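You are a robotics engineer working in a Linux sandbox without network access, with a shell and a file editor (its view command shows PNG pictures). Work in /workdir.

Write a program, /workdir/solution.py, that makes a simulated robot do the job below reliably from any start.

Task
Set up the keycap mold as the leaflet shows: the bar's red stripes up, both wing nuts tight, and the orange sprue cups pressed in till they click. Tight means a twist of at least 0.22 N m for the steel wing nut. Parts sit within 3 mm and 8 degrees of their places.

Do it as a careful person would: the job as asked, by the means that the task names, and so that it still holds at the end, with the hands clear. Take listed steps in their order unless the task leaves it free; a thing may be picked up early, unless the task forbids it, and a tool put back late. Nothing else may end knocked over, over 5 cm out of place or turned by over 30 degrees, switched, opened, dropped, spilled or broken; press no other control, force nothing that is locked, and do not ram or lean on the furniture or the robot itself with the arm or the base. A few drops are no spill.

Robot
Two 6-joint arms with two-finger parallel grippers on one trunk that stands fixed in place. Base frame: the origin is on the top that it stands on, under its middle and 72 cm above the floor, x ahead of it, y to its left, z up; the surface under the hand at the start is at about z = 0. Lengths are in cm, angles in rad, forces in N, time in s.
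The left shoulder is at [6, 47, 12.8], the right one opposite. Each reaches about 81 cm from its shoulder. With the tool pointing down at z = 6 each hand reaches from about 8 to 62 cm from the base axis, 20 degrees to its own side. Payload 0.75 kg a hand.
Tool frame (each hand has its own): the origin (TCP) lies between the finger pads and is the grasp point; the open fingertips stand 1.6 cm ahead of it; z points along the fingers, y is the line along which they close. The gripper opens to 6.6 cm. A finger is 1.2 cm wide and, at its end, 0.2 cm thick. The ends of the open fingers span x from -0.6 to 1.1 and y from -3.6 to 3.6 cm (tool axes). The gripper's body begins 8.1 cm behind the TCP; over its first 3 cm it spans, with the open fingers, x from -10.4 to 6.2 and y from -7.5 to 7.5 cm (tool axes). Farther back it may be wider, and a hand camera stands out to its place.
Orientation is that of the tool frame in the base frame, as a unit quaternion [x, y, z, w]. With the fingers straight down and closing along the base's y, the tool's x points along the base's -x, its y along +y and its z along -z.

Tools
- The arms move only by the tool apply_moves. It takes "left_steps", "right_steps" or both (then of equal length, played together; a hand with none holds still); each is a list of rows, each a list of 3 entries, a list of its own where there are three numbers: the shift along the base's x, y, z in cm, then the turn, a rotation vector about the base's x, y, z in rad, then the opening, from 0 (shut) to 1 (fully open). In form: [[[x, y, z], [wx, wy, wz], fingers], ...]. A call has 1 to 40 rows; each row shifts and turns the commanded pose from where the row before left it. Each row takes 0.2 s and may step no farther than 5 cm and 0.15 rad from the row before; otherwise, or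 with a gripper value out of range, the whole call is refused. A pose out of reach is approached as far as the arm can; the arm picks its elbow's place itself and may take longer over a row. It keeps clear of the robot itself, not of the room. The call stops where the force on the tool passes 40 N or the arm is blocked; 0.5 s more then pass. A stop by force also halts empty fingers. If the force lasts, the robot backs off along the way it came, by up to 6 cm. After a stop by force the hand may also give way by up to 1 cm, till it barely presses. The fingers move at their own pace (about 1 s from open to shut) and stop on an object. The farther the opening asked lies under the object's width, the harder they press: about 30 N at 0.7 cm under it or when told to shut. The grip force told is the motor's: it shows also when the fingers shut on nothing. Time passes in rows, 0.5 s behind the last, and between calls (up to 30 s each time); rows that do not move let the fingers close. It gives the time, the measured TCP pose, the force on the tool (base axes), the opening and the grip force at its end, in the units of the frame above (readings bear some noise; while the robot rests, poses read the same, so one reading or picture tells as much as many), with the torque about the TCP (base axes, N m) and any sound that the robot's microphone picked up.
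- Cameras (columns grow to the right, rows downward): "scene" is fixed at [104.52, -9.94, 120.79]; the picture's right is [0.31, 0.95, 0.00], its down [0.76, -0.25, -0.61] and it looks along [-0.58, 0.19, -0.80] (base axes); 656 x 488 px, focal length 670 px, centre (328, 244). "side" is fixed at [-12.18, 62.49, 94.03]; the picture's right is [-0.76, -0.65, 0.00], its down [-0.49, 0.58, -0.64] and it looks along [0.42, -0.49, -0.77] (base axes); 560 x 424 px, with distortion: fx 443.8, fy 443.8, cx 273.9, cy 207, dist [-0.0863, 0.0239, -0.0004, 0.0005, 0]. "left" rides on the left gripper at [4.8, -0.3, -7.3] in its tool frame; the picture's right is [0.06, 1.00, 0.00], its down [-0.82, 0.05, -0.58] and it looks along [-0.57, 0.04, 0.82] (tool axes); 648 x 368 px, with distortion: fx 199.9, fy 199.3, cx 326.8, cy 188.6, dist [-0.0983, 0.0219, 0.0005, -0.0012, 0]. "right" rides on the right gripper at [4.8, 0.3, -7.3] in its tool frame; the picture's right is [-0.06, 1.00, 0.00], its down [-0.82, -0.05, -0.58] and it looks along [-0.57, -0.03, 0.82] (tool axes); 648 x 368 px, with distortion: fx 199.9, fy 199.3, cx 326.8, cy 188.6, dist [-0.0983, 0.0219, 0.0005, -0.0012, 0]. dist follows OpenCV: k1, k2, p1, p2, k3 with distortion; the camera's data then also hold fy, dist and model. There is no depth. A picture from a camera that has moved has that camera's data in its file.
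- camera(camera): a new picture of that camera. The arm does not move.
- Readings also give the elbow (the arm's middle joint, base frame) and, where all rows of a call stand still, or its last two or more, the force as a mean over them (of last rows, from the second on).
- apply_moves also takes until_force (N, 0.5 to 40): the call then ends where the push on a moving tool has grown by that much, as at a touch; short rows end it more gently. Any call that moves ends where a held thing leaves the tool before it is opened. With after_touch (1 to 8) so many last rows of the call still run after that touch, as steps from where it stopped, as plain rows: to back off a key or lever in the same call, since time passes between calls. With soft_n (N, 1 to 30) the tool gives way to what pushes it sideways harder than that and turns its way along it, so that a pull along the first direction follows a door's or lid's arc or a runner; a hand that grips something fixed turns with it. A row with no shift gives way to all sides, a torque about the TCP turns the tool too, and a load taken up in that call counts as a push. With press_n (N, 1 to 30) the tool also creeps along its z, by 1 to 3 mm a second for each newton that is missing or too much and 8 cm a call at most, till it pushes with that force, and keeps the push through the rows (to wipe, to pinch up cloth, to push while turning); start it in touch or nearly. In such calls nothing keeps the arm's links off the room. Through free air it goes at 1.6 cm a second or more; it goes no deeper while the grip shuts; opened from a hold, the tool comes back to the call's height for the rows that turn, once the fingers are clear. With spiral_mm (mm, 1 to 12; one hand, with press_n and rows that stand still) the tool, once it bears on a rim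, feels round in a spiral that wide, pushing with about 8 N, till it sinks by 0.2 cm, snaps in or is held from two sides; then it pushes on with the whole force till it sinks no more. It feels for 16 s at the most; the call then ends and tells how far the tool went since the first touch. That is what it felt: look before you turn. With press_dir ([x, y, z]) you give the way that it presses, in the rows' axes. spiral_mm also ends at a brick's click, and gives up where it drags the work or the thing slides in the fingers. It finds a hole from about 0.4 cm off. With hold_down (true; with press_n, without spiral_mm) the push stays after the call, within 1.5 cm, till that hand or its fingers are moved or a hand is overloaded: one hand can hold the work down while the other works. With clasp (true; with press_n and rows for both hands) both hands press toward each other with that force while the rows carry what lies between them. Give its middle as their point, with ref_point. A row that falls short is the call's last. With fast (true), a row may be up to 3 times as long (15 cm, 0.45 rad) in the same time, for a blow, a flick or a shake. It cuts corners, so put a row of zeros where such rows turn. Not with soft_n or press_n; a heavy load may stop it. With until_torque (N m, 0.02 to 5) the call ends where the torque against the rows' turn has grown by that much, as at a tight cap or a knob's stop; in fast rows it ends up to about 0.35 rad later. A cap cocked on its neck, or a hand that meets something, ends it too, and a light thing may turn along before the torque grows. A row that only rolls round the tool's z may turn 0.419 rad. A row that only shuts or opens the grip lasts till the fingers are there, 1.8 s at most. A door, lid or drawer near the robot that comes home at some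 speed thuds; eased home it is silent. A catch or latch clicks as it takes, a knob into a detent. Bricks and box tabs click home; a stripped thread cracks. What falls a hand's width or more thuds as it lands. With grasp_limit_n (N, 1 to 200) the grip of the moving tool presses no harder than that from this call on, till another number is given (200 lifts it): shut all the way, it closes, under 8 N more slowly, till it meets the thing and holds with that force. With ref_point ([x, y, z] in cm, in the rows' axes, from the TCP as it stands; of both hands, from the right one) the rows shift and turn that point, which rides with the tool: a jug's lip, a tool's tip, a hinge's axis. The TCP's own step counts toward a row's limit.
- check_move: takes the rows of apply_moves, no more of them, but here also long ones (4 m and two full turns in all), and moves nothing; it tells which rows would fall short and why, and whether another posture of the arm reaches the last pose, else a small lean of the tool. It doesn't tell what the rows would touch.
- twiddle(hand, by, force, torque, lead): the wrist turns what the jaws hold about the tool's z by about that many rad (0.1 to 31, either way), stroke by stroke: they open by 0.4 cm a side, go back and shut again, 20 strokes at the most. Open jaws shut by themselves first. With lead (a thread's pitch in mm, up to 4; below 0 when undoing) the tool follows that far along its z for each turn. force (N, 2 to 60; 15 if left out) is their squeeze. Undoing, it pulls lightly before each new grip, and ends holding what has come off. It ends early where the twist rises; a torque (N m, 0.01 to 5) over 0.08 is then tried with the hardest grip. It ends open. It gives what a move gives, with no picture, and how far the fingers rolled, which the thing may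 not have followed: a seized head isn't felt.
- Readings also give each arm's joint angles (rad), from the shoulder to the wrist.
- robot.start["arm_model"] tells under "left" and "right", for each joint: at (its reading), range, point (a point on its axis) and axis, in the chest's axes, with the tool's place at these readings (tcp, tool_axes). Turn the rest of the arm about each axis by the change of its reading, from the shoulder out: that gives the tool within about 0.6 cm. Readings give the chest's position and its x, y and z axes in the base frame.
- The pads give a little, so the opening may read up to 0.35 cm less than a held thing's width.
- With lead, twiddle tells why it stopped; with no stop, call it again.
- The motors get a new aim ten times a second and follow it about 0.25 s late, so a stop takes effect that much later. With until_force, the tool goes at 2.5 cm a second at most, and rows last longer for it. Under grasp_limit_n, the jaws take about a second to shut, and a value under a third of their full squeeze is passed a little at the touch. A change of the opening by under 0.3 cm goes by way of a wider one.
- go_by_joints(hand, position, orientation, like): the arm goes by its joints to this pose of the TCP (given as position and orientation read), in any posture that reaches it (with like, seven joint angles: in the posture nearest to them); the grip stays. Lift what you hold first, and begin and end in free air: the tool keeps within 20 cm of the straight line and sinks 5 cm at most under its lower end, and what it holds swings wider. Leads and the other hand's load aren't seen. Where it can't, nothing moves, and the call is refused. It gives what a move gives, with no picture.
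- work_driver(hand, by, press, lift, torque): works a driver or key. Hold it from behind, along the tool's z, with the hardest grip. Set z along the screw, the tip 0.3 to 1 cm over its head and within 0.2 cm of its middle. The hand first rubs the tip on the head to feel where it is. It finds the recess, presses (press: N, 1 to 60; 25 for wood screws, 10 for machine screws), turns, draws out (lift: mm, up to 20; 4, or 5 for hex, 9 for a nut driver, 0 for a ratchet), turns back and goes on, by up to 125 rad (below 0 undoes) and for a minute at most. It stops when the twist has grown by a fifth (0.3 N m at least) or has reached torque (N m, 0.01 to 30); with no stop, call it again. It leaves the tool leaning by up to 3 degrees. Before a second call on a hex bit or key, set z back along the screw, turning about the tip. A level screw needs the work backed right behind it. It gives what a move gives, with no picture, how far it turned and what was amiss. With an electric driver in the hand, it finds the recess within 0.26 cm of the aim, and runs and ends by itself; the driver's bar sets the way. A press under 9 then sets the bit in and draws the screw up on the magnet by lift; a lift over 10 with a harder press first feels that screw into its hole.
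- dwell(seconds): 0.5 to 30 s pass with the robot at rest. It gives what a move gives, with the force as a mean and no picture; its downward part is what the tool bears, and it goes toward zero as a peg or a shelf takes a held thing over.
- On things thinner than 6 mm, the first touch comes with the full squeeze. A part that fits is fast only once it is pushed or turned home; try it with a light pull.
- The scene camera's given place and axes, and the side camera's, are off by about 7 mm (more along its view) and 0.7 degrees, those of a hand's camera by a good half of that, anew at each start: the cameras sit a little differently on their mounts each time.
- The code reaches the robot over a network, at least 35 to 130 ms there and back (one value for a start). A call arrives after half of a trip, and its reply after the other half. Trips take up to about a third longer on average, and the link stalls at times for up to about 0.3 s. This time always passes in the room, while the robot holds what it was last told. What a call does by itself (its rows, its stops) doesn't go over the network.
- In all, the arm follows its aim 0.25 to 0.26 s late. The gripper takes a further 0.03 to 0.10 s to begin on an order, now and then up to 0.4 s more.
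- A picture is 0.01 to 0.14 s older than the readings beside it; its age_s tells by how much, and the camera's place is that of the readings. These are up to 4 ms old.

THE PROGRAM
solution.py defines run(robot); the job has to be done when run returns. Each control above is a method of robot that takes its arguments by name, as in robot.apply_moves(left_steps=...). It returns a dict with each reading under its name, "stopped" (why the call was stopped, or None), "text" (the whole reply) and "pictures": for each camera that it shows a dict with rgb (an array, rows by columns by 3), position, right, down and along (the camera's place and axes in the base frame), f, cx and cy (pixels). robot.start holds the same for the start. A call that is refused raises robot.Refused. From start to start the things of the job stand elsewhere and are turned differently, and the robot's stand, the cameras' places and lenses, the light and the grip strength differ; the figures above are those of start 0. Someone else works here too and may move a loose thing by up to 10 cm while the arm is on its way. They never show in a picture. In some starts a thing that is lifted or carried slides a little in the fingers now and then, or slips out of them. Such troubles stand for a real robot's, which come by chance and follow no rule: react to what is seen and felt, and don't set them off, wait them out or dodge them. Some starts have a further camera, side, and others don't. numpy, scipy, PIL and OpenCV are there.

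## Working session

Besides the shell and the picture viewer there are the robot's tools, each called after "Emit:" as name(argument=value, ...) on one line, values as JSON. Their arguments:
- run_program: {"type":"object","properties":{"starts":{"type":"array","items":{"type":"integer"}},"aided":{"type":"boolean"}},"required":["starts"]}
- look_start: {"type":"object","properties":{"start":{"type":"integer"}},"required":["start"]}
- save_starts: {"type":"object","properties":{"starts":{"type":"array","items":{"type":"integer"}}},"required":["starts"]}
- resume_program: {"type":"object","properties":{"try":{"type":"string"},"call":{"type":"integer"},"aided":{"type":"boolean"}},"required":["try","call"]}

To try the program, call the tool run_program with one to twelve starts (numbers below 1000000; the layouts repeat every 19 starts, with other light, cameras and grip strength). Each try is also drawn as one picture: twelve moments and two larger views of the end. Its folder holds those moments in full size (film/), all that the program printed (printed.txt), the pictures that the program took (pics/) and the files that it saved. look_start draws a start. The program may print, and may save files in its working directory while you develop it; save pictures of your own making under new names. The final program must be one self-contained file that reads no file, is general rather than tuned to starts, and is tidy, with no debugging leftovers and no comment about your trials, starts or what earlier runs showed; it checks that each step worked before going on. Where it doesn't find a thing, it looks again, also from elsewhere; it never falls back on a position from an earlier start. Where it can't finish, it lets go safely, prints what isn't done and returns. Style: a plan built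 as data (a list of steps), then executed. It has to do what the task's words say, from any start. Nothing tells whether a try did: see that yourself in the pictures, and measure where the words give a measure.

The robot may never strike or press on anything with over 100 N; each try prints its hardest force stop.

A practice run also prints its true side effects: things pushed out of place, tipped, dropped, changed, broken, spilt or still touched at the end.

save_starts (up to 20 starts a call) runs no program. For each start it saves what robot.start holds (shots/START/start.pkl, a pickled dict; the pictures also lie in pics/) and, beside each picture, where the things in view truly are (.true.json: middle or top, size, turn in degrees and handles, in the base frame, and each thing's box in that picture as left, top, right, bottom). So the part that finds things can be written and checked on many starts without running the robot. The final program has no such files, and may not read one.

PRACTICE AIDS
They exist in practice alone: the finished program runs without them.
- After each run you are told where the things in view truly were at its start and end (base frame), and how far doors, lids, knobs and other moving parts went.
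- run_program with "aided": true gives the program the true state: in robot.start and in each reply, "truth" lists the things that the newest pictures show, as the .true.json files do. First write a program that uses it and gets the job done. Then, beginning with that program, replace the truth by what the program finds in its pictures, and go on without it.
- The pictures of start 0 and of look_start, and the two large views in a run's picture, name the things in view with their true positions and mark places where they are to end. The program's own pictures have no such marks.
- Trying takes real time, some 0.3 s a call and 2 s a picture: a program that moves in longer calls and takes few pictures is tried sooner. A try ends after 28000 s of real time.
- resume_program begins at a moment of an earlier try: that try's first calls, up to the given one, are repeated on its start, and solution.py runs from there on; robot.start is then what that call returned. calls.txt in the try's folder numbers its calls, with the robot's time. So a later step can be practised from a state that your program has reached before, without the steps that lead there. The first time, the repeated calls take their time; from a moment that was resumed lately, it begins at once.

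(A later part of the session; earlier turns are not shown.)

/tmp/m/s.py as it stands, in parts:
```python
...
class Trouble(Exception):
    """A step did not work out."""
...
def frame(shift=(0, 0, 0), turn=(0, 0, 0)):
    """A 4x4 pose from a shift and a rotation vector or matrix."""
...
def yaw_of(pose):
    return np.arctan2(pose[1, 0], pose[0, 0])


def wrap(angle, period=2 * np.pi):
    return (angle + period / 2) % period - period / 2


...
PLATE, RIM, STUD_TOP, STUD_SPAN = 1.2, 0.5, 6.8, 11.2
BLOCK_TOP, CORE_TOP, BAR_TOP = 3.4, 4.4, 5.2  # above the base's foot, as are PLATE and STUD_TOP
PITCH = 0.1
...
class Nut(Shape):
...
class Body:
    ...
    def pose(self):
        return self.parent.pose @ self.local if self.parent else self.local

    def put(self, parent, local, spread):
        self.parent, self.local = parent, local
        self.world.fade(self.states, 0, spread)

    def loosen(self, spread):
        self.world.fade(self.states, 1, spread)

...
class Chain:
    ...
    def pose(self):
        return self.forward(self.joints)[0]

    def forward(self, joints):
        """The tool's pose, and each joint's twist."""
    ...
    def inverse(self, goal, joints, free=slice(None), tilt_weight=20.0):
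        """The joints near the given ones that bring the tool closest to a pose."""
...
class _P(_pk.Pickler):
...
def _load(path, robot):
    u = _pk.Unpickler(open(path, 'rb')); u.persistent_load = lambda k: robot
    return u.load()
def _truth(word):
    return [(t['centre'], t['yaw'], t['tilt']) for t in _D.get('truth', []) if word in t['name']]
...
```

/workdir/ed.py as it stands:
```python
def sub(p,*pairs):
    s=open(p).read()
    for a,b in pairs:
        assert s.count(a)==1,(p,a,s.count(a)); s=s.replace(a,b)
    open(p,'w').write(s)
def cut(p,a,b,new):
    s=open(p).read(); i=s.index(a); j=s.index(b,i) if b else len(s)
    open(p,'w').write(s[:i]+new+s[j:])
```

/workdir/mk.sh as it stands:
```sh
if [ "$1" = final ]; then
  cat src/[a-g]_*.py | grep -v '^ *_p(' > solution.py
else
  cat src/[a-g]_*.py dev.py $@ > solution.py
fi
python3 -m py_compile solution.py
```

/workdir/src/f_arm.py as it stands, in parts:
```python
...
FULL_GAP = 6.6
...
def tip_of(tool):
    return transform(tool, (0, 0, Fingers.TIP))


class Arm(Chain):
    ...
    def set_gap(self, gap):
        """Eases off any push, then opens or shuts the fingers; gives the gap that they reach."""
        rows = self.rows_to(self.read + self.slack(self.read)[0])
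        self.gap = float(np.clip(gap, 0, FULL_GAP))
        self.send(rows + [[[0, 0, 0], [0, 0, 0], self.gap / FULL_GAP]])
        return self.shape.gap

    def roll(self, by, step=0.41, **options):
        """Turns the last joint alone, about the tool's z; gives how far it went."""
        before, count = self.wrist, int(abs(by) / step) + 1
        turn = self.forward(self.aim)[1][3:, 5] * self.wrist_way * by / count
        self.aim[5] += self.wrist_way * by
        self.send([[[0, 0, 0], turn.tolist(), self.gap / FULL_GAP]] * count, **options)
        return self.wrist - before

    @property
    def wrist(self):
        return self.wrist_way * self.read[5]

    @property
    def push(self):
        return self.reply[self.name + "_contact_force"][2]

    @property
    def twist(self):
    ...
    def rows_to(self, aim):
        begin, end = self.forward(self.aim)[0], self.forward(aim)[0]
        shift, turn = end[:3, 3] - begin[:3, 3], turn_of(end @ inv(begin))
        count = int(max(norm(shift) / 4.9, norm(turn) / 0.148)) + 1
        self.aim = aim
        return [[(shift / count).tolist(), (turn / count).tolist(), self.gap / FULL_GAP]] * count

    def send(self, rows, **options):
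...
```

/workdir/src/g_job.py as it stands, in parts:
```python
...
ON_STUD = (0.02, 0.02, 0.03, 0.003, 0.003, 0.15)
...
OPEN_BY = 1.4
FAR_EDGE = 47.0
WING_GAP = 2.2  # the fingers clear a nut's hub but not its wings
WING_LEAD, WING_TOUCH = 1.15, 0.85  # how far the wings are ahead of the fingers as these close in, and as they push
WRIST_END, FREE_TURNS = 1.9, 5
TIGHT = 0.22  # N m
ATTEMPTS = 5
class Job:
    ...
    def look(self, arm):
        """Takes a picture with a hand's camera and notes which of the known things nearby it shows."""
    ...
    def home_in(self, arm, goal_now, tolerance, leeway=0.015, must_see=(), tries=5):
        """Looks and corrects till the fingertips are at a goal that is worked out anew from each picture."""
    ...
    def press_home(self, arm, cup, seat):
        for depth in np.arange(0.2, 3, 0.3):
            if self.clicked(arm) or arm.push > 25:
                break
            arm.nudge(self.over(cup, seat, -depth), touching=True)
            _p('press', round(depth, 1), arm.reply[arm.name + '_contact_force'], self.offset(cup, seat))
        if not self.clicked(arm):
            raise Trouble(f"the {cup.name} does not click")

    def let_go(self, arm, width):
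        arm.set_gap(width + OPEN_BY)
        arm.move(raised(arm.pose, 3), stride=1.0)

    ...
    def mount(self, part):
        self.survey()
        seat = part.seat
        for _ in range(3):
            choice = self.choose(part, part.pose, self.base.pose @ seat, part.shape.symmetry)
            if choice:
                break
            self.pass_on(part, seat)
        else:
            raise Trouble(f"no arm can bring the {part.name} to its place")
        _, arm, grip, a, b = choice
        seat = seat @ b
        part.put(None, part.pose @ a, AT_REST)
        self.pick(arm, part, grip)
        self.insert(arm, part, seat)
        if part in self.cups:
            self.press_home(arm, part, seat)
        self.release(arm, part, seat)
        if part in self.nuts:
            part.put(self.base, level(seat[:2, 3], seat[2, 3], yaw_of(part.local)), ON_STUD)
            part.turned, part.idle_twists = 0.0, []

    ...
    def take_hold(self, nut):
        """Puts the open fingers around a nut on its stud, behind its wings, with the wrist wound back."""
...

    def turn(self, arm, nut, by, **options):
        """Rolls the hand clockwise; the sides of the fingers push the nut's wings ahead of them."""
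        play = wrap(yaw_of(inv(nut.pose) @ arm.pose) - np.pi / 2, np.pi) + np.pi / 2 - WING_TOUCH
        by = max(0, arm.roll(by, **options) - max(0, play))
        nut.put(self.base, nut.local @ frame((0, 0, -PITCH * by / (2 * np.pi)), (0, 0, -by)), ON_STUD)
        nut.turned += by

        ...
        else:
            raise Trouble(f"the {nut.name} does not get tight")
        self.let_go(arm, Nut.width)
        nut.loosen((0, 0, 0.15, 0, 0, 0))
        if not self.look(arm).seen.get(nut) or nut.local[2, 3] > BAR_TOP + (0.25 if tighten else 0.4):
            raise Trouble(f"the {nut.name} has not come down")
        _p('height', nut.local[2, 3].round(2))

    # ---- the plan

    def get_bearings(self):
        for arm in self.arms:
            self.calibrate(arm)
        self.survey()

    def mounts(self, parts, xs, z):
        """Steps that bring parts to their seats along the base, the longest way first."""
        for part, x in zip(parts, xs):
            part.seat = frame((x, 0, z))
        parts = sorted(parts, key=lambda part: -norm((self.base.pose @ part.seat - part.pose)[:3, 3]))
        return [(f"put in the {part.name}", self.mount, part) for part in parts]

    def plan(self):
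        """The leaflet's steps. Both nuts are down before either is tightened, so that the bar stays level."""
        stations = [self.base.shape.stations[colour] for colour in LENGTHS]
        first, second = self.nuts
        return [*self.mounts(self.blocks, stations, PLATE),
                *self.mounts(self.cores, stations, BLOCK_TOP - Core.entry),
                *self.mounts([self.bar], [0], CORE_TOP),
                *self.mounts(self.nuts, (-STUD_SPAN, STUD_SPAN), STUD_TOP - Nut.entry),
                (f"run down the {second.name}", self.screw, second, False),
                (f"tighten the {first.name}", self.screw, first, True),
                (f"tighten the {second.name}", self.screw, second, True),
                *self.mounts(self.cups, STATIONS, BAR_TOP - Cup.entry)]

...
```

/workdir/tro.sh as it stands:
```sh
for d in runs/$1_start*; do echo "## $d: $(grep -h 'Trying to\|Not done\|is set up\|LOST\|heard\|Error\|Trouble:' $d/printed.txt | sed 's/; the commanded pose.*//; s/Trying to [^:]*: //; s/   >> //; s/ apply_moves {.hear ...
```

```bash
cd /workdir && python3 - <<'E'
from ed import *
cut('src/f_arm.py','    def roll(self','    @property\n    def wrist','''    def roll(self, by, **options):
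        """Turns the last joint alone, about the tool's z."""
        count = int(abs(by) / 0.41) + 1
        turn = self.forward(self.aim)[1][3:, 5] * self.wrist_way * by / count
        self.aim[5] += self.wrist_way * by
        self.send([[[0, 0, 0], turn.tolist(), self.gap / FULL_GAP]] * count, **options)

    def wring(self, by):
        """Rolls a little, and gives way to what pushes the hand sideways."""
        aside = self.force * (1, 1, 0)
        shift = aside / max(norm(aside), 1) * np.clip(0.035 * (norm(aside) - 2), 0, 0.15)
        self.send(self.rows_to(self.inverse(frame(shift) @ self.forward(self.aim)[0] @ frame(turn=(0, 0, by)), self.aim)))

''')
sub('src/f_arm.py',('''    def push(self):
        return self.reply[self.name + "_contact_force"][2]''','''    def force(self):
        return np.array(self.reply[self.name + "_contact_force"])'''))
sub('src/g_job.py',('arm.push > 25','arm.force[2] > 25'),
('''WING_GAP = 2.2  # the fingers clear a nut's hub but not its wings
WING_LEAD, WING_TOUCH = 1.15, 0.85''','''WING_GAP = 2.0  # the fingers clear a nut's hub but not its wings
WING_LEAD, WING_TOUCH = 1.2, 0.85'''),
('WRIST_END, FREE_TURNS = 1.9, 5\n','WRIST_END = 1.9\nTHREAD = 2 * np.pi * (STUD_TOP - Nut.entry - BAR_TOP) / PITCH  # about so far a nut turns till it meets the bar\n'),
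('part.turned, part.idle_twists = 0.0, []','part.first_yaw, part.turned, part.idle_twists = yaw_of(part.local), 0.0, []'))
cut('src/g_job.py','    def turn(self','    # ---- the plan','''    def turn(self, arm, nut, motion, by, **options):
        """Rolls the hand clockwise; the sides of the fingers push the nut's wings ahead of them."""
        play = wrap(yaw_of(inv(nut.pose) @ arm.pose) - np.pi / 2, np.pi) + np.pi / 2 - WING_TOUCH
        touch = arm.wrist + max(0, play)
        motion(by, **options)
        by = max(0, arm.wrist - touch)
        nut.put(self.base, nut.local @ frame((0, 0, -PITCH * by / (2 * np.pi)), (0, 0, -by)), ON_STUD)
        nut.turned += by + wrap(nut.first_yaw - yaw_of(nut.local) - nut.turned - by, np.pi)

    def wind_back(self, arm, nut, grip):
        arm.set_gap(Nut.width + OPEN_BY)
        by = np.pi * (arm.wrist > WRIST_END - 1)
        nut.put(self.base, nut.local @ frame(turn=(0, 0, by)), ON_STUD)
        arm.roll(WING_TOUCH - WING_LEAD - by)
        self.home_in(arm, lambda: nut.pose @ grip, 0.15, 0.12, must_see=[nut])
        arm.set_gap(WING_GAP)

    def spin(self, arm, nut):
        """A quick stroke; true once the nut has nearly reached the bar."""
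        stroke = min(THREAD - 2.5 - nut.turned, WRIST_END - arm.wrist)
        self.turn(arm, nut, arm.roll, max(stroke, 0.2), until_torque=TIGHT)
        nut.idle_twists.append(arm.twist)
        _p('stroke', round(nut.turned / 2 / np.pi, 2), round(arm.wrist, 2), arm.twist, arm.force, bool(arm.reply['stopped']), nut.local[2, 3].round(2), _truth('nut'))
        return THREAD - nut.turned < (2 * np.pi if arm.reply["stopped"] else np.pi)

    def wring(self, arm, nut):
        """A stroke in small steps; true once the twist, less the wrist's friction, is twice the one asked."""
        twists = [0.0, 0.0]
        while len(twists) < 90 and arm.wrist < WRIST_END and norm((tip_of(arm.pose) - nut.pose[:3, 3])[:2]) < 0.6:
            self.turn(arm, nut, arm.wring, 0.04 if max(twists) > TIGHT else 0.08)
            twists.append(arm.twist - np.median(nut.idle_twists))
            _p('fine', round(nut.turned / 2 / np.pi, 2), arm.twist, arm.force, (tip_of(arm.pose) - nut.pose[:3, 3]).round(2), arm.shape.gap, _truth('nut'))
            if np.mean(twists[-3:]) > 2 * TIGHT or twists[-1] > 3 * TIGHT:
                return True
        return False

    def screw(self, nut, stroke):
        """Turns a nut stroke by stroke till one tells that it is done, and checks that the nut has come down."""
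        arm, grip = self.take_hold(nut)
        for _ in range(16):
            if stroke(arm, nut):
                break
            self.wind_back(arm, nut, grip)
        else:
            raise Trouble(f"the {nut.name} does not get home")
        self.let_go(arm, Nut.width)
        nut.loosen((0, 0, 0.15, 0, 0, 0))
        if not self.look(arm).seen.get(nut) or nut.local[2, 3] > BAR_TOP + 0.3:
            raise Trouble(f"the {nut.name} has not come down")
        _p('height', nut.local[2, 3].round(2))

''')
cut('src/g_job.py','                (f"run down the {second','                *self.mounts(self.cups','''                *[(f"run down the {nut.name}", self.screw, nut, self.spin) for nut in (first, second)],
                *[(f"tighten the {nut.name}", self.screw, nut, self.wring) for nut in (second, first, second)],
''')
E
cat > exp.py <<'E'
_PAD=0
def _yaw(arm): return [(int(t[1]),t[0][2]) for t in _truth('nut') if t[0][1]*arm.side>0][0]
def _go(job, nut, upto, top=.5, slow=5.6):
    arm, grip = job.take_hold(nut); print('\nNUT', arm.name, _yaw(arm), end=' '); i=0; fm=0
    if upto<0:
        arm.roll(0.01)
        for k in range(int(-upto)):
            arm.set_gap(5); arm.roll(WRIST_END-0.4-arm.wrist); 
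            d=wrap(yaw_of(inv(nut.pose) @ arm.pose) - np.pi / 2, np.pi); arm.roll(d if d<0.4 else d-np.pi); arm.set_gap(2.2); y=_yaw(arm)[0]
            while arm.wrist>-WRIST_END:
                arm.wring(-.12); 
                if _yaw(arm)[0]!=y:
                    d=wrap(np.radians(_yaw(arm)[0]-y)); y=_yaw(arm)[0]; i+=1
                    if i%2: print('%d:%d'%(y,100*arm.twist),end=' ')
                    nut.put(job.base, nut.local @ frame(turn=(0,0,d)), ON_STUD); nut.turned-=d
    while nut.turned < upto * 2 * np.pi - 0.05:
        free = min(slow, upto) * 2 * np.pi - nut.turned
        if free > 0.5: job.turn(arm, nut, arm.roll, min(free, WRIST_END - arm.wrist), until_torque=TIGHT)
        else:
            job.turn(arm, nut, arm.wring, 0.08 if arm.twist<.5 else .04); i+=1; fm=max(fm,norm(arm.force[:2]))
            if i%3==0 or arm.twist>top-.2: print('%d:%d/%d'%(_yaw(arm)[0], 100*arm.twist, fm), end=' '); fm=0
        if arm.twist > top: break
        if arm.wrist > WRIST_END - 0.1: job.wind_back(arm, nut, grip); print('|', end=' ')
    job.let_go(arm, Nut.width)
    print('end %.2f'%(nut.turned/2/np.pi), _yaw(arm), _truth('clamp bar'), _truth('base'), set(arm.heard), 'call', _D['n']); _P(open('job_%03d.pkl' % _D['n'], 'wb')).dump(job)
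def _run(robot):
    global _p, print
    _p = lambda *a, **k: 0
    import builtins
    print = lambda *a, **k: a[0] != '   >>' and builtins.print(*a, **k)
    Job.look = _look
    job=_load('/workdir/runs/%s.pkl'%_N,robot)
    right, left = job.nuts
    right.first_yaw=np.pi-yaw_of(job.base.pose); left.first_yaw=np.radians(-136)-yaw_of(job.base.pose)
    for a in _ORDER(right, left): _go(job, *a)
E
cat > exp2.py <<'E'
_N='019_start36/job_149'
_ORDER=lambda r,l: [(l,5.93,.5,7),(r,7,.9,5.6),(l,7,.9,5.6),(r,-1),(l,6.3,.8,5)]
E
sh mk.sh exp.py exp2.py
```

```text
(no output)
```

Emit:
resume_program(try="019_start36", call=341, aided=true)

```text
start 36: the program ran to its end; ended at 642 s after 197 calls; force stops 0; side effects: none; picture: runs/026_start36/film.png
truly, at the start (base frame, cm): pink mold block middle [22.2, 20.5, 2.0], turned -86.0 degrees; small mold core middle [29.7, -25.5, 1.7], turned -93.0 degrees; teal mold block middle [26.2, 29.0, 2.0], turned -89.0 degrees; large mold core middle [21.7, -18.5, 1.7], turned -89.0 degrees; yellow mold block middle [30.2, 22.5, 2.0], turned -87.0 degrees; medium mold core middle [29.2, -17.5, 1.7], turned -91.0 degrees; mold clamp bar middle [18.7, 1.5, 2.3], turned -90.0 degrees; steel wing nut middle [38.2, 24.5, 1.9], turned -90.0 degrees; steel wing nut middle [38.2, 31.5, 1.9], turned -90.0 degrees; sprue cup middle [38.2, -22.5, 2.0], turned -90.0 degrees; sprue cup middle [38.2, -27.8, 2.0], turned -90.0 degrees; sprue cup middle [38.2, -33.1, 2.0], turned -90.0 degrees; mold clamp base middle [27.2, 1.5, 4.3], turned -90.0 degrees; keycap mold board middle [30.7, 1.5, 1.0], turned -90.0 degrees; keycap mold leaflet middle [58.2, 43.5, 13.3], turned -90.0 degrees; yellow tray middle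 [27.2, -50.5, 1.5], turned -90.0 degrees
truly, at the end (base frame, cm): pink mold block middle [27.2, 7.5, 3.2], turned -90.0 degrees; small mold core middle [27.2, 7.5, 4.5], turned -90.0 degrees; teal mold block middle [27.2, 1.5, 3.2], turned -90.0 degrees; large mold core middle [27.1, 1.4, 4.5], turned -90.0 degrees; yellow mold block middle [27.2, -4.5, 3.2], turned -90.0 degrees; medium mold core middle [27.2, -4.5, 4.5], turned -90.0 degrees; mold clamp bar middle [27.2, 1.4, 5.7], turned -90.0 degrees; steel wing nut middle [27.2, 12.7, 7.1], turned -88.0 degrees; steel wing nut middle [27.1, -9.7, 7.0], turned 115.0 degrees; sprue cup middle [38.2, -22.5, 2.0], turned -90.0 degrees; sprue cup middle [38.2, -27.8, 2.0], turned -90.0 degrees; sprue cup middle [38.2, -33.1, 2.0], turned -90.0 degrees; mold clamp base middle [27.2, 1.5, 4.3], turned -90.0 degrees; keycap mold board middle [30.7, 1.5, 1.0], turned -90.0 degrees; yellow tray middle [27.2, -50.5, 1.5], turned -90.0 degrees; orange sock middle [47.6, -62.6, 0.4], its own corners (two of the hem, then the upper outer ends) [[40.8, -75.5, 0.5], [53.8, -64.8, 0.5], [50.3, -47.6, 0.6], [44.8, -49.1, 0.7]], the middle of its top edge [46.5, -65.2, 0.1], 100% lying open

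NUT left (68, 7.1) end 5.96 (-24, 7.1) [([27.1, 1.4, 5.7], -90.0, 0)] [([27.2, 1.5, 4.3], -90.0, 0)] set() call 9

NUT right (108, 7.1) 15:4/3 0:9/3 | -5:1/1 -7:7/0 -18:6/2 -32:5/2 -46:7/1 -60:8/1 -73:4/2 -88:10/1 -101:5/2 -115:3/1 -128:7/2 -142:6/2 -165:-1/1 -168:15/4 179:21/3 | 179:2/0 175:5/3 164:27/1 151:42/1 139:51/4 132:56/2 126:63/1 119:70/1 117:73/1 115:33/1 113:82/2 110:83/1 108:84/1 106:88/1 104:85/2 102:91/2 end 6.50 (102, 7.0) [([27.1, 1.4, 5.7], -90.0, 0)] [([27.1, 1.5, 4.3], -90.0, 0)] set() call 114

NUT left (-25, 7.1) -25:2/1 -25:38/1 -33:60/1 -39:61/2 -46:57/2 -52:72/2 -55:73/1 -56:76/1 -59:75/1 -61:73/1 -63:79/1 -66:78/0 -67:80/1 -70:82/1 -72:82/3 -74:81/1 -76:85/1 -78:87/3 -81:86/2 -83:87/2 -85:94/2 end 6.14 (-85, 7.1) [([27.2, 1.4, 5.7], -90.0, 0)] [([27.2, 1.5, 4.3], -90.0, 0)] set() call 155

NUT right (102, 7.0) 108:-117 end 6.46 (115, 7.0) [([27.2, 1.4, 5.7], -90.0, 0)] [([27.2, 1.5, 4.3], -90.0, 0)] set() call 180

NUT left (-85, 7.1) -85:6/1 -85:39/4 -88:82/2 end 6.14 (-88, 7.1) [([27.2, 1.4, 5.7], -90.0, 0)] [([27.2, 1.5, 4.3], -90.0, 0)] set() call 197
real 402
```

```bash
cd /workdir && cp exp.py exp_nut.py && cat > exp3.py <<'E'
_plan=Job.plan
def _plan2(s):
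    p=_plan(s)
    if int(round(s.robot.start['left_position'][0]*100))%2:
        k=[i for i,x in enumerate(p) if x[0].startswith('tighten')]
        p[k[0]],p[k[1]],p[k[2]]=p[k[1]],p[k[0]],p[k[1]]
    return p
Job.plan=_plan2
E
sh mk.sh exp3.py; cat src/[a-g]_*.py > old/s027.py
cat > tw.py <<'E'
import pickle,glob,sys,re,numpy as np
for run in sorted(sum([glob.glob('runs/%s_start*'%a) if '_' not in a else ['runs/'+a] for a in sys.argv[1:]],[])):
    out=[];seq=[]
    def flush():
        global seq
        if seq:
            marks=[];
            for th in (.15,.25,.35,.45):
                k=[s for i,s in enumerate(seq) if s[1]>th and all(q[1]>th-.03 for q in seq[i:i+3])]
                marks.append('%.2f'%k[0][0] if k else '-')
            out.append('n%d %.2f> %s >%.2f T%s F%.0f off%.2f z%.2f g%.2f'%(len(seq),seq[0][0],' '.join(marks),seq[-1][0],','.join('%d'%(100*s[1]) for s in seq[-3:]),max(s[2] for s in seq),max(s[3] for s in seq),min(s[4] for s in seq),min(s[5] for s in seq)))
        seq=[]
    for l in open(run+'/printed.txt'):
        if 'STEP tighten' in l or 'STEP run' in l: flush(); out.append('\n  '+l.split()[2][0]+l.split('nut ')[1][0])
        if l.startswith('   stroke'): w=l.split(); out.append(w[1] if float(w[1])>5.2 else 'S' if 'True' in l else '.')
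        if l.startswith('   fine'):
            v=[float(x) for x in re.findall(r'-?\d+\.?\d*',l)]
            seq.append((v[0],v[1],np.hypot(v[2],v[3]),np.hypot(v[5],v[6]),v[7],v[8]))
        if l.startswith('   height'): flush(); out.append('h'+l.split()[1])
    flush(); print('##',run,' '.join(out).replace('. ','.').replace('\n  r',' r'))
E
```

```text
(no output)
```

Emit:
run_program(starts=[36,37,38,39,40,41], aided=true)

```text
start 36: the program ran to its end; ended at 722 s after 620 calls; force stops 0; side effects: none; picture: runs/027_start36/film.png
truly, at the start (base frame, cm): pink mold block middle [22.2, 20.5, 2.0], turned -86.0 degrees; small mold core middle [29.7, -25.5, 1.7], turned -93.0 degrees; teal mold block middle [26.2, 29.0, 2.0], turned -89.0 degrees; large mold core middle [21.7, -18.5, 1.7], turned -89.0 degrees; yellow mold block middle [30.2, 22.5, 2.0], turned -87.0 degrees; medium mold core middle [29.2, -17.5, 1.7], turned -91.0 degrees; mold clamp bar middle [18.7, 1.5, 2.3], turned -90.0 degrees; steel wing nut middle [38.2, 24.5, 1.9], turned -90.0 degrees; steel wing nut middle [38.2, 31.5, 1.9], turned -90.0 degrees; sprue cup middle [38.2, -22.5, 2.0], turned -90.0 degrees; sprue cup middle [38.2, -27.8, 2.0], turned -90.0 degrees; sprue cup middle [38.2, -33.1, 2.0], turned -90.0 degrees; mold clamp base middle [27.2, 1.5, 4.3], turned -90.0 degrees; keycap mold board middle [30.7, 1.5, 1.0], turned -90.0 degrees; keycap mold leaflet middle [58.2, 43.5, 13.3], turned -90.0 degrees; yellow tray middle [27.2, -50.5, 1.5], turned -90.0 degrees
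truly, at the end (base frame, cm): pink mold block middle [27.2, 7.5, 3.2], turned -90.0 degrees; small mold core middle [27.2, 7.5, 4.5], turned -90.0 degrees; teal mold block middle [27.2, 1.5, 3.2], turned -91.0 degrees; large mold core middle [27.1, 1.6, 4.5], turned -90.0 degrees; yellow mold block middle [27.2, -4.5, 3.2], turned -90.0 degrees; medium mold core middle [27.2, -4.5, 4.5], turned -90.0 degrees; mold clamp bar middle [27.2, 1.4, 5.7], turned -90.0 degrees; steel wing nut middle [27.2, 12.7, 7.0], turned 123.0 degrees; steel wing nut middle [27.2, -9.7, 7.0], turned -155.0 degrees; sprue cup middle [27.2, -4.6, 6.5], turned -104.0 degrees; sprue cup middle [27.2, 7.4, 6.5], turned -24.0 degrees; sprue cup middle [27.2, 1.4, 6.5], turned -105.0 degrees; yellow tray middle [27.2, -50.5, 1.5], turned -90.0 degrees; keycap mold leaflet middle [58.2, 43.5, 13.3], turned -90.0 degrees; mold clamp base middle [27.2, 1.5, 4.3], turned -90.0 degrees; keycap mold board middle [30.7, 1.5, 1.0], turned -90.0 degrees
                                                                                                                                                                                                                                                                                                                                                                                                                                                                                                                                                                                                                                                                                                                                                                                                                                                                                                                                                                                                                                                                                                                                                                                                                                                                                                                                                                                                                 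                                                                                                                                                                                                                                                                                                                                                                                                                                                                                                                                                                                                                                                                                                                                                                                                                                                                                                                                                                                                                                                                                                                                                                         real 1410

start 37: the program ran to its end; ended at 680 s after 565 calls; force stops 0; side effects: none; picture: runs/027_start37/film.png
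truly, at the start (base frame, cm): pink mold block middle [22.2, 20.5, 2.0], turned -86.0 degrees; small mold core middle [29.7, -25.5, 1.7], turned -93.0 degrees; teal mold block middle [26.2, 29.0, 2.0], turned -89.0 degrees; large mold core middle [21.7, -18.5, 1.7], turned -89.0 degrees; yellow mold block middle [30.2, 22.5, 2.0], turned -87.0 degrees; medium mold core middle [29.2, -17.5, 1.7], turned -91.0 degrees; mold clamp bar middle [18.7, 1.5, 2.3], turned -90.0 degrees; steel wing nut middle [38.2, 24.5, 1.9], turned -90.0 degrees; steel wing nut middle [38.2, 31.5, 1.9], turned -90.0 degrees; sprue cup middle [38.2, -22.5, 2.0], turned -90.0 degrees; sprue cup middle [38.2, -27.8, 2.0], turned -90.0 degrees; sprue cup middle [38.2, -33.1, 2.0], turned -90.0 degrees; mold clamp base middle [27.2, 1.5, 4.3], turned -90.0 degrees; keycap mold board middle [30.7, 1.5, 1.0], turned -90.0 degrees; yellow tray middle [27.2, -50.5, 1.5], turned -90.0 degrees; keycap mold leaflet middle [58.2, 43.5, 13.3], turned -90.0 degrees
truly, at the end (base frame, cm): pink mold block middle [27.2, 7.5, 3.2], turned -91.0 degrees; small mold core middle [27.2, 7.5, 4.5], turned -91.0 degrees; teal mold block middle [27.2, 1.5, 3.2], turned -90.0 degrees; large mold core middle [27.2, 1.4, 4.5], turned -90.0 degrees; yellow mold block middle [27.2, -4.5, 3.2], turned -90.0 degrees; medium mold core middle [27.2, -4.6, 4.5], turned -91.0 degrees; mold clamp bar middle [27.2, 1.4, 5.7], turned -90.0 degrees; steel wing nut middle [27.1, -9.7, 7.0], turned 107.0 degrees; steel wing nut middle [27.2, 12.7, 7.1], turned -22.0 degrees; sprue cup middle [27.2, 7.4, 6.5], turned -13.0 degrees; sprue cup middle [27.2, 1.4, 6.5], turned -77.0 degrees; sprue cup middle [27.1, -4.6,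 6.5], turned -94.0 degrees; yellow tray middle [27.2, -50.5, 1.5], turned -90.0 degrees; keycap mold leaflet middle [58.2, 43.5, 13.3], turned -90.0 degrees; mold clamp base middle [27.2, 1.5, 4.3], turned -90.0 degrees; keycap mold board middle [30.7, 1.5, 1.0], turned -90.0 degrees
                                                                                                                                                                                                                                                                                                                                                                                                                                                                                                                                                                                                                                                                                                                                                                                                                                                                                                                                                                                                                                                                                                                                                                                                                                                                                                                                                                                                                                                                                                                                                                                                                                                                                                                                                                                                                                                                                                                                                                                                                                                                                                                                                                                                  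                                                                                                                                                                                                                                                                                                                                                                                        real 1336

start 38: the program ran to its end; ended at 734 s after 598 calls; force stops 0; side effects: none; picture: runs/027_start38/film.png
truly, at the start (base frame, cm): pink mold block middle [22.2, 20.5, 2.0], turned -86.0 degrees; small mold core middle [29.7, -25.5, 1.7], turned -93.0 degrees; teal mold block middle [26.2, 29.0, 2.0], turned -89.0 degrees; large mold core middle [21.7, -18.5, 1.7], turned -89.0 degrees; yellow mold block middle [30.2, 22.5, 2.0], turned -87.0 degrees; medium mold core middle [29.2, -17.5, 1.7], turned -91.0 degrees; mold clamp bar middle [18.7, 1.5, 2.3], turned -90.0 degrees; steel wing nut middle [38.2, 24.5, 1.9], turned -90.0 degrees; steel wing nut middle [38.2, 31.5, 1.9], turned -90.0 degrees; sprue cup middle [38.2, -22.5, 2.0], turned -90.0 degrees; sprue cup middle [38.2, -27.8, 2.0], turned -90.0 degrees; sprue cup middle [38.2, -33.1, 2.0], turned -90.0 degrees; mold clamp base middle [27.2, 1.5, 4.3], turned -90.0 degrees; keycap mold board middle [30.7, 1.5, 1.0], turned -90.0 degrees; keycap mold leaflet middle [58.6, 37.7, 13.3], turned -91.0 degrees; yellow tray middle [27.2, -50.5, 1.5], turned -90.0 degrees
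truly, at the end (base frame, cm): pink mold block middle [27.2, 7.5, 3.2], turned -90.0 degrees; small mold core middle [27.2, 7.5, 4.5], turned -90.0 degrees; teal mold block middle [27.2, 1.6, 3.2], turned -90.0 degrees; large mold core middle [27.2, 1.6, 4.5], turned -90.0 degrees; yellow mold block middle [27.2, -4.4, 3.2], turned -90.0 degrees; medium mold core middle [27.3, -4.4, 4.5], turned -90.0 degrees; mold clamp bar middle [27.2, 1.5, 5.7], turned -90.0 degrees; steel wing nut middle [27.2, -9.6, 7.0], turned 105.0 degrees; steel wing nut middle [27.2, 12.8, 7.1], turned -25.0 degrees; sprue cup middle [27.3, 7.5, 6.5], turned -18.0 degrees; sprue cup middle [27.2, 1.5, 6.5], turned -82.0 degrees; sprue cup middle [27.2, -4.5, 6.5], turned -106.0 degrees; yellow tray middle [27.2, -50.5, 1.5], turned -90.0 degrees; keycap mold leaflet middle [58.6, 37.7, 13.3], turned -91.0 degrees; mold clamp base middle [27.2, 1.6, 4.3], turned -90.0 degrees; keycap mold board middle [30.7, 1.5, 1.0], turned -90.0 degrees
                                                                                                                                                                                                                                                                                                                                                                                                                                                                                                                                                                                                                                                                                                                                                                                                                                                                                                                                                                                                                                                                                                                                                                                                                                                                                                                                                                                                                   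                                                                                                                                                                                                                                                                                                                                                                                                                                                                                                                                                                                                                                                                                                                                                                                                                                                                                                                                                                                                                                                                                                                                                                       real 1387

start 39: the program ran to its end; ended at 738 s after 616 calls; force stops 0; side effects: none; picture: runs/027_start39/film.png
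truly, at the start (base frame, cm): pink mold block middle [22.2, 20.5, 2.0], turned -86.0 degrees; small mold core middle [29.7, -25.5, 1.7], turned -93.0 degrees; teal mold block middle [26.2, 29.0, 2.0], turned -89.0 degrees; large mold core middle [21.7, -18.5, 1.7], turned -89.0 degrees; yellow mold block middle [30.2, 22.5, 2.0], turned -87.0 degrees; medium mold core middle [29.2, -17.5, 1.7], turned -91.0 degrees; mold clamp bar middle [18.7, 1.5, 2.3], turned -90.0 degrees; steel wing nut middle [38.2, 24.5, 1.9], turned -90.0 degrees; steel wing nut middle [38.2, 31.5, 1.9], turned -90.0 degrees; sprue cup middle [38.2, -22.5, 2.0], turned -90.0 degrees; sprue cup middle [38.2, -27.8, 2.0], turned -90.0 degrees; sprue cup middle [38.2, -33.1, 2.0], turned -90.0 degrees; mold clamp base middle [27.2, 1.5, 4.3], turned -90.0 degrees; keycap mold board middle [30.7, 1.5, 1.0], turned -90.0 degrees; yellow tray middle [27.2, -50.5, 1.5], turned -90.0 degrees
truly, at the end (base frame, cm): pink mold block middle [27.2, 7.6, 3.2], turned -90.0 degrees; small mold core middle [27.2, 7.5, 4.5], turned -90.0 degrees; teal mold block middle [27.2, 1.6, 3.2], turned -90.0 degrees; large mold core middle [27.2, 1.5, 4.5], turned -90.0 degrees; yellow mold block middle [27.2, -4.4, 3.2], turned -90.0 degrees; medium mold core middle [27.2, -4.5, 4.5], turned -90.0 degrees; mold clamp bar middle [27.2, 1.6, 5.7], turned -90.0 degrees; steel wing nut middle [27.2, 12.7, 7.0], turned 126.0 degrees; steel wing nut middle [27.2, -9.7, 7.0], turned -164.0 degrees; sprue cup middle [27.2, 7.6, 6.5], turned -25.0 degrees; sprue cup middle [27.2, 1.6, 6.5], turned -92.0 degrees; sprue cup middle [27.2, -4.4, 6.5], turned -102.0 degrees; yellow tray middle [27.2, -50.5, 1.5],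 turned -90.0 degrees; mold clamp base middle [27.2, 1.5, 4.3], turned -90.0 degrees; keycap mold leaflet middle [58.3, 49.4, 13.3], turned -91.0 degrees; keycap mold board middle [30.7, 1.5, 1.0], turned -90.0 degrees
                                                                                                                                                                                                                                                                                                                                                                                                                                                                                                                                                                                                                                                                                                                                                                                                                                                                                                                                                                                                                                                                                                                                                                                                                                                                                                                                                                                                                                                                                                                                                                                                                                                                                                                                                                                                                                                                                                                                                                                                                                                                                                                                                                                                                                                                     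                                                                                                                                                                                                                                                                                                                     real 1365

start 40: the program ran to its end; ended at 735 s after 632 calls; force stops 0; side effects: none; picture: runs/027_start40/film.png
truly, at the start (base frame, cm): pink mold block middle [22.2, 20.5, 2.0], turned -86.0 degrees; small mold core middle [29.7, -25.5, 1.7], turned -93.0 degrees; teal mold block middle [26.2, 29.0, 2.0], turned -89.0 degrees; large mold core middle [21.7, -18.5, 1.7], turned -89.0 degrees; yellow mold block middle [30.2, 22.5, 2.0], turned -87.0 degrees; medium mold core middle [29.2, -17.5, 1.7], turned -91.0 degrees; mold clamp bar middle [18.7, 1.5, 2.3], turned -90.0 degrees; steel wing nut middle [38.2, 24.5, 1.9], turned -90.0 degrees; steel wing nut middle [38.2, 31.5, 1.9], turned -90.0 degrees; sprue cup middle [38.2, -22.5, 2.0], turned -90.0 degrees; sprue cup middle [38.2, -27.8, 2.0], turned -90.0 degrees; sprue cup middle [38.2, -33.1, 2.0], turned -90.0 degrees; mold clamp base middle [27.2, 1.5, 4.3], turned -90.0 degrees; keycap mold board middle [30.7, 1.5, 1.0], turned -90.0 degrees; yellow tray middle [27.2, -50.5, 1.5], turned -90.0 degrees
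truly, at the end (base frame, cm): pink mold block middle [27.2, 7.5, 3.2], turned -90.0 degrees; small mold core middle [27.2, 7.5, 4.5], turned -90.0 degrees; teal mold block middle [27.2, 1.5, 3.2], turned -90.0 degrees; large mold core middle [27.1, 1.5, 4.5], turned -90.0 degrees; yellow mold block middle [27.2, -4.5, 3.2], turned -90.0 degrees; medium mold core middle [27.2, -4.5, 4.5], turned -90.0 degrees; mold clamp bar middle [27.2, 1.4, 5.7], turned -90.0 degrees; steel wing nut middle [27.2, -9.7, 7.0], turned -145.0 degrees; steel wing nut middle [27.2, 12.7, 7.0], turned 123.0 degrees; sprue cup middle [27.2, 7.4, 6.5], turned -77.0 degrees; sprue cup middle [27.2, 1.4, 6.5], turned -76.0 degrees; sprue cup middle [27.2, -4.6, 6.5], turned -106.0 degrees; yellow tray middle [27.2, -50.5, 1.5], turned -90.0 degrees; keycap mold leaflet middle [58.7, 43.4, 13.3], turned -89.0 degrees; mold clamp base middle [27.2, 1.5, 4.3], turned -90.0 degrees; keycap mold board middle [30.7, 1.5, 1.0], turned -90.0 degrees
                                                                                                                                                                                                                                                                                                                                                                                                                                                                                                                                                                                                                                                                                                                                                                                                                                                                                                                                                                                                                                                                                                                                                                                                                                                                                                                                                                                                                  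                                                                                                                                                                                                                                                                                                                                                                                                                                                                                                                                                                                                                                                                                                                                                                                                                                                                                                                                                                                                                                                                                                                                                                        real 1388

start 41: the program ran to its end; ended at 704 s after 573 calls; force stops 0; side effects: none; picture: runs/027_start41/film.png
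truly, at the start (base frame, cm): pink mold block middle [22.2, 20.5, 2.0], turned -86.0 degrees; small mold core middle [29.7, -25.5, 1.7], turned -93.0 degrees; teal mold block middle [26.2, 29.0, 2.0], turned -89.0 degrees; large mold core middle [21.7, -18.5, 1.7], turned -89.0 degrees; yellow mold block middle [30.2, 22.5, 2.0], turned -87.0 degrees; medium mold core middle [29.2, -17.5, 1.7], turned -91.0 degrees; mold clamp bar middle [18.7, 1.5, 2.3], turned -90.0 degrees; steel wing nut middle [38.2, 24.5, 1.9], turned -90.0 degrees; steel wing nut middle [38.2, 31.5, 1.9], turned -90.0 degrees; sprue cup middle [38.2, -22.5, 2.0], turned -90.0 degrees; sprue cup middle [38.2, -27.8, 2.0], turned -90.0 degrees; sprue cup middle [38.2, -33.1, 2.0], turned -90.0 degrees; mold clamp base middle [27.2, 1.5, 4.3], turned -90.0 degrees; keycap mold board middle [30.7, 1.5, 1.0], turned -90.0 degrees; yellow tray middle [27.2, -50.5, 1.5], turned -90.0 degrees; keycap mold leaflet middle [58.8, 43.5, 13.3], turned -90.0 degrees
truly, at the end (base frame, cm): pink mold block middle [27.2, 7.4, 3.2], turned -90.0 degrees; small mold core middle [27.1, 7.4, 4.5], turned -90.0 degrees; teal mold block middle [27.2, 1.5, 3.2], turned -90.0 degrees; large mold core middle [27.2, 1.5, 4.5], turned -90.0 degrees; yellow mold block middle [27.2, -4.5, 3.2], turned -90.0 degrees; medium mold core middle [27.2, -4.5, 4.5], turned -90.0 degrees; mold clamp bar middle [27.2, 1.4, 5.7], turned -90.0 degrees; steel wing nut middle [27.2, -9.7, 7.0], turned 100.0 degrees; steel wing nut middle [27.2, 12.7, 7.1], turned -23.0 degrees; sprue cup middle [27.2, 7.4, 6.5], turned -75.0 degrees; sprue cup middle [27.2, 1.4, 6.5], turned -75.0 degrees; sprue cup middle [27.2, -4.6,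 6.5], turned -103.0 degrees; yellow tray middle [27.2, -50.5, 1.5], turned -90.0 degrees; keycap mold leaflet middle [58.8, 43.5, 13.3], turned -90.0 degrees; mold clamp base middle [27.2, 1.5, 4.3], turned -90.0 degrees; keycap mold board middle [30.7, 1.5, 1.0], turned -90.0 degrees
                                                                                                                                                                                                                                                                                                                                                                                                                                                                                                                                                                                                                                                                                                                                                                                                                                                                                                                                                                                                                                                                                                                                                                                                                                                                                                                                                                                                                                                                                                                                                                                                                                                                                                                                                                                                                                                                                                                                                                                                                                                                                                                                                                                                 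                                                                                                                                                                                                                                                                                                                                                                                         real 1347
```

```bash
cd /workdir; python3 tw.py 027; sh tro.sh 027
```

```text
## runs/027_start36  r1 ..........5.53 h5.14  r2 ..........5.47 5.54 h5.28 
  t2 n75 5.54> 6.20 6.23 6.26 6.28 >6.30 T47,49,56 F4 off0.24 z0.54 g1.97 h5.11 
  t1 n53 5.52> 5.59 5.78 5.82 5.92 >5.96 T51,52,52 F4 off0.26 z0.71 g1.97 h5.21 
  t2 n13 6.28> 6.29 6.29 6.30 6.30 >6.30 T28,66,91 F2 off0.23 z0.52 g2.00 h5.15
## runs/027_start37  r1 ..........5.52 h5.17  r2 ..........5.48 5.54 h5.26 
  t1 n73 5.52> 6.09 6.14 6.18 6.20 >6.22 T49,52,54 F4 off0.37 z0.46 g1.95 h5.07 
  t2 n27 5.55> 5.57 5.58 5.61 5.69 >5.70 T48,47,54 F2 off0.17 z0.50 g2.00 h5.15 
  t1 n8 6.20> 6.21 6.23 6.23 6.23 >6.23 T23,64,82 F3 off0.16 z0.55 g2.00 h5.07
## runs/027_start38  r1 ..........5.54 h5.16  r2 ..........5.48 5.55 h5.22 
  t1 n71 5.53> 6.09 6.14 6.18 6.20 >6.23 T50,49,53 F4 off0.30 z0.30 g1.99 h5.14 
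  t2 n28 5.56> 5.59 5.59 5.61 5.67 >5.72 T51,50,49 F4 off0.29 z0.55 g2.03 h5.15 
  t1 n8 6.20> 6.23 6.23 6.23 6.23 >6.24 T-1,61,85 F2 off0.26 z0.66 g1.99 h5.16
## runs/027_start39  r1 ..........5.52 h5.18  r2 ..........5.47 5.53 h5.24 
  t2 n74 5.52> 6.21 6.24 6.27 6.28 >6.29 T47,48,54 F4 off0.21 z0.63 g1.98 h5.09 
  t1 n54 5.52> 5.60 5.73 5.83 5.93 >5.98 T49,49,56 F3 off0.28 z0.68 g2.01 h5.12 
  t2 n8 6.27> 6.28 6.28 6.29 6.29 >6.29 T30,70,82 F2 off0.16 z0.48 g2.01 h5.15
## runs/027_start40  r1 ..........5.51 h5.17  r2 ..........5.48 5.54 h5.3 
  t2 n74 5.53> 6.20 6.24 6.26 6.28 >6.30 T50,51,54 F4 off0.21 z0.62 g1.99 h5.13 
  t1 n59 5.51> 5.57 5.69 5.81 5.91 >5.92 T50,51,47 F3 off0.20 z0.57 g1.99 h5.19 
  t2 n6 6.28> 6.30 6.30 6.30 6.30 >6.30 T1,2,86 F2 off0.24 z0.52 g2.03 h5.15
## runs/027_start41  r1 ..........5.51 h5.17  r2 ..........5.48 5.54 h5.26 
  t1 n75 5.51> 6.10 6.15 6.19 6.23 >6.24 T49,56,55 F3 off0.28 z0.52 g1.97 h5.08 
  t2 n29 5.54> 5.57 5.57 5.61 5.66 >5.71 T49,49,54 F4 off0.19 z0.57 g2.04 h5.15 
  t1 n7 6.22> 6.24 6.24 6.24 6.24 >6.24 T14,47,85 F3 off0.16 z0.62 g1.97 h5.04
## runs/027_start36: stopped in row 1 (left hand): the held thing left the tool|569 'snap'}|591 'snap'}|615 'snap'}|The mold is set up.|
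## runs/027_start37: 523 'snap'}|540 'snap'}|560 'snap'}|The mold is set up.|
## runs/027_start38: the teal block is not where it was|546 'snap'}|568 'snap'}|593 'snap'}|The mold is set up.|
## runs/027_start39: 562 'snap'}|585 'snap'}|611 'snap'}|The mold is set up.|
## runs/027_start40: stopped in row 1 (right hand): the held thing left the tool|590 'snap'}|607 'snap'}|627 'snap'}|The mold is set up.|
## runs/027_start41: the wing nut 1 is not where it was|529 'snap'}|546 'snap'}|568 'snap'}|The mold is set up.|
```

```bash
cd /workdir && python3 - <<'E'
from ed import *
cut('exp_nut.py','        arm.roll(0.01)','            while arm.wrist>-WRIST_END','''        for k in range(int(-upto)):
            arm.set_gap(5); arm.roll(np.pi+.35*(k>0)); arm.set_gap(2.1); y=_yaw(arm)[0]; print('|',end=' ')
''')
sub('exp_nut.py',("right.first_yaw=np.pi-yaw_of(job.base.pose); left.first_yaw=np.radians(-136)-yaw_of(job.base.pose)","right.first_yaw=np.pi/2-yaw_of(job.base.pose); left.first_yaw=np.radians(-46)-yaw_of(job.base.pose)"),("if i%2: print","if i%3==1: print"))
E
cat > exp2.py <<'E'
_N='016_start36/job_264'
_ORDER=lambda r,l: [(r,7,.45,5.6),(l,6.4,.9,4),(r,-2),(l,6.5,.8,5)]
E
sh mk.sh exp_nut.py exp2.py
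```

```text
(no output)
```

Emit:
resume_program(try="016_start36", call=264, aided=true)

```text
start 36: the program ran to its end; ended at 638 s after 299 calls; force stops 0; side effects: none; picture: runs/028_start36/film.png
truly, at the start (base frame, cm): pink mold block middle [22.2, 20.5, 2.0], turned -86.0 degrees; small mold core middle [29.7, -25.5, 1.7], turned -93.0 degrees; teal mold block middle [26.2, 29.0, 2.0], turned -89.0 degrees; large mold core middle [21.7, -18.5, 1.7], turned -89.0 degrees; yellow mold block middle [30.2, 22.5, 2.0], turned -87.0 degrees; medium mold core middle [29.2, -17.5, 1.7], turned -91.0 degrees; mold clamp bar middle [18.7, 1.5, 2.3], turned -90.0 degrees; steel wing nut middle [38.2, 24.5, 1.9], turned -90.0 degrees; steel wing nut middle [38.2, 31.5, 1.9], turned -90.0 degrees; sprue cup middle [38.2, -22.5, 2.0], turned -90.0 degrees; sprue cup middle [38.2, -27.8, 2.0], turned -90.0 degrees; sprue cup middle [38.2, -33.1, 2.0], turned -90.0 degrees; mold clamp base middle [27.2, 1.5, 4.3], turned -90.0 degrees; keycap mold board middle [30.7, 1.5, 1.0], turned -90.0 degrees; keycap mold leaflet middle [58.2, 43.5, 13.3], turned -90.0 degrees; yellow tray middle [27.2, -50.5, 1.5], turned -90.0 degrees
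truly, at the end (base frame, cm): pink mold block middle [27.2, 7.5, 3.2], turned -90.0 degrees; small mold core middle [27.2, 7.5, 4.5], turned -90.0 degrees; teal mold block middle [27.2, 1.5, 3.2], turned -90.0 degrees; large mold core middle [27.1, 1.5, 4.5], turned -90.0 degrees; yellow mold block middle [27.2, -4.5, 3.2], turned -90.0 degrees; medium mold core middle [27.2, -4.5, 4.5], turned -90.0 degrees; mold clamp bar middle [27.2, 1.4, 5.7], turned -90.0 degrees; steel wing nut middle [27.2, 12.7, 7.0], turned -135.0 degrees; steel wing nut middle [27.2, -9.7, 7.0], turned -78.0 degrees; sprue cup middle [38.2, -22.5, 2.0], turned -90.0 degrees; sprue cup middle [38.2, -27.8, 2.0], turned -90.0 degrees; sprue cup middle [38.2, -33.1, 2.0], turned -90.0 degrees; mold clamp base middle [27.2, 1.5, 4.3], turned -90.0 degrees; keycap mold board middle [30.7, 1.5, 1.0], turned -90.0 degrees; keycap mold leaflet middle [58.2, 43.5, 13.3], turned -90.0 degrees; purple t-shirt middle [33.1, 70.1, 2.4], its own corners (two of the hem, then the upper outer ends) [[26.3, 69.1, 0.1], [28.8, 69.3, 0.2], [36.4, 65.6, 0.1], [25.6, 81.0, 0.1]], the middle of its top edge [37.7, 75.1, 0.2], 20% lying open

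NUT right (180, 7.6) | | | | | | | | | | | -10:0/1 -19:8/2 -31:5/2 -41:8/3 -59:7/0 -69:3/1 -83:9/1 -98:-1/1 -110:5/1 -123:10/1 -136:14/3 -147:21/3 -159:31/3 -164:35/2 -168:37/2 -172:44/3 -177:38/1 | -177:1/1 -177:3/1 -178:28/0 179:55/1 end 6.02 (179, 7.0) [([27.1, 1.4, 5.7], -90.0, 0)] [([27.2, 1.5, 4.3], -90.0, 0)] set() call 135

NUT left (-78, 7.2) -78:3/1 -84:1/2 -93:15/1 -106:12/3 -119:12/3 -132:13/1 -146:12/2 -160:13/2 -174:16/2 173:15/1 159:17/1 145:18/1 131:16/1 118:18/4 104:13/3 90:18/2 77:19/3 63:22/3 | 63:3/0 60:21/3 47:24/3 33:24/3 19:28/2 6:25/3 -8:23/2 -22:26/2 -36:27/1 -50:25/2 -63:25/2 -76:31/2 -90:31/3 -103:33/3 -117:33/2 | -117:3/1 -121:11/3 -131:32/3 -136:93/3 end 6.02 (-135, 7.1) [([27.2, 1.4, 5.7], -90.0, 0)] [([27.2, 1.5, 4.3], -90.0, 0)] set() call 265

NUT right (179, 7.0) | -174:-125 -153:-96 -130:-60 -106:-34 Traceback (most recent call last):
  File "solution.py", line 1470, in run
    try: _run(_Robot(robot))
         ~~~~^^^^^^^^^^^^^^^
  File "solution.py", line 1506, in _run
    for a in _ORDER(right, left): _go(job, *a)
                                  ~~~^^^^^^^^^
  File "solution.py", line 1482, in _go
    arm.wring(-.12);
    ~~~~~~~~~^^^^^^
  File "solution.py", line 905, in wring
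    self.send(self.rows_to(self.inverse(frame(shift) @ self.forward(self.aim)[0] @ frame(turn=(0, 0, by)), self.aim)))
    ~~~~~~~~~^^^^^^^^^^^^^^^^^^^^^^^^^^^^^^^^^^^^^^^^^^^^^^^^^^^^^^^^^^^^^^^^^^^^^^^^^^^^^^^^^^^^^^^^^^^^^^^^^^^^^^^^^
  File "solution.py", line 952, in send
    raise Trouble(self.reply["stopped"])
<run_path>.Trouble: stopped in row 1 (right hand): the held thing left the tool; the commanded pose is now the measured one

real 658
```

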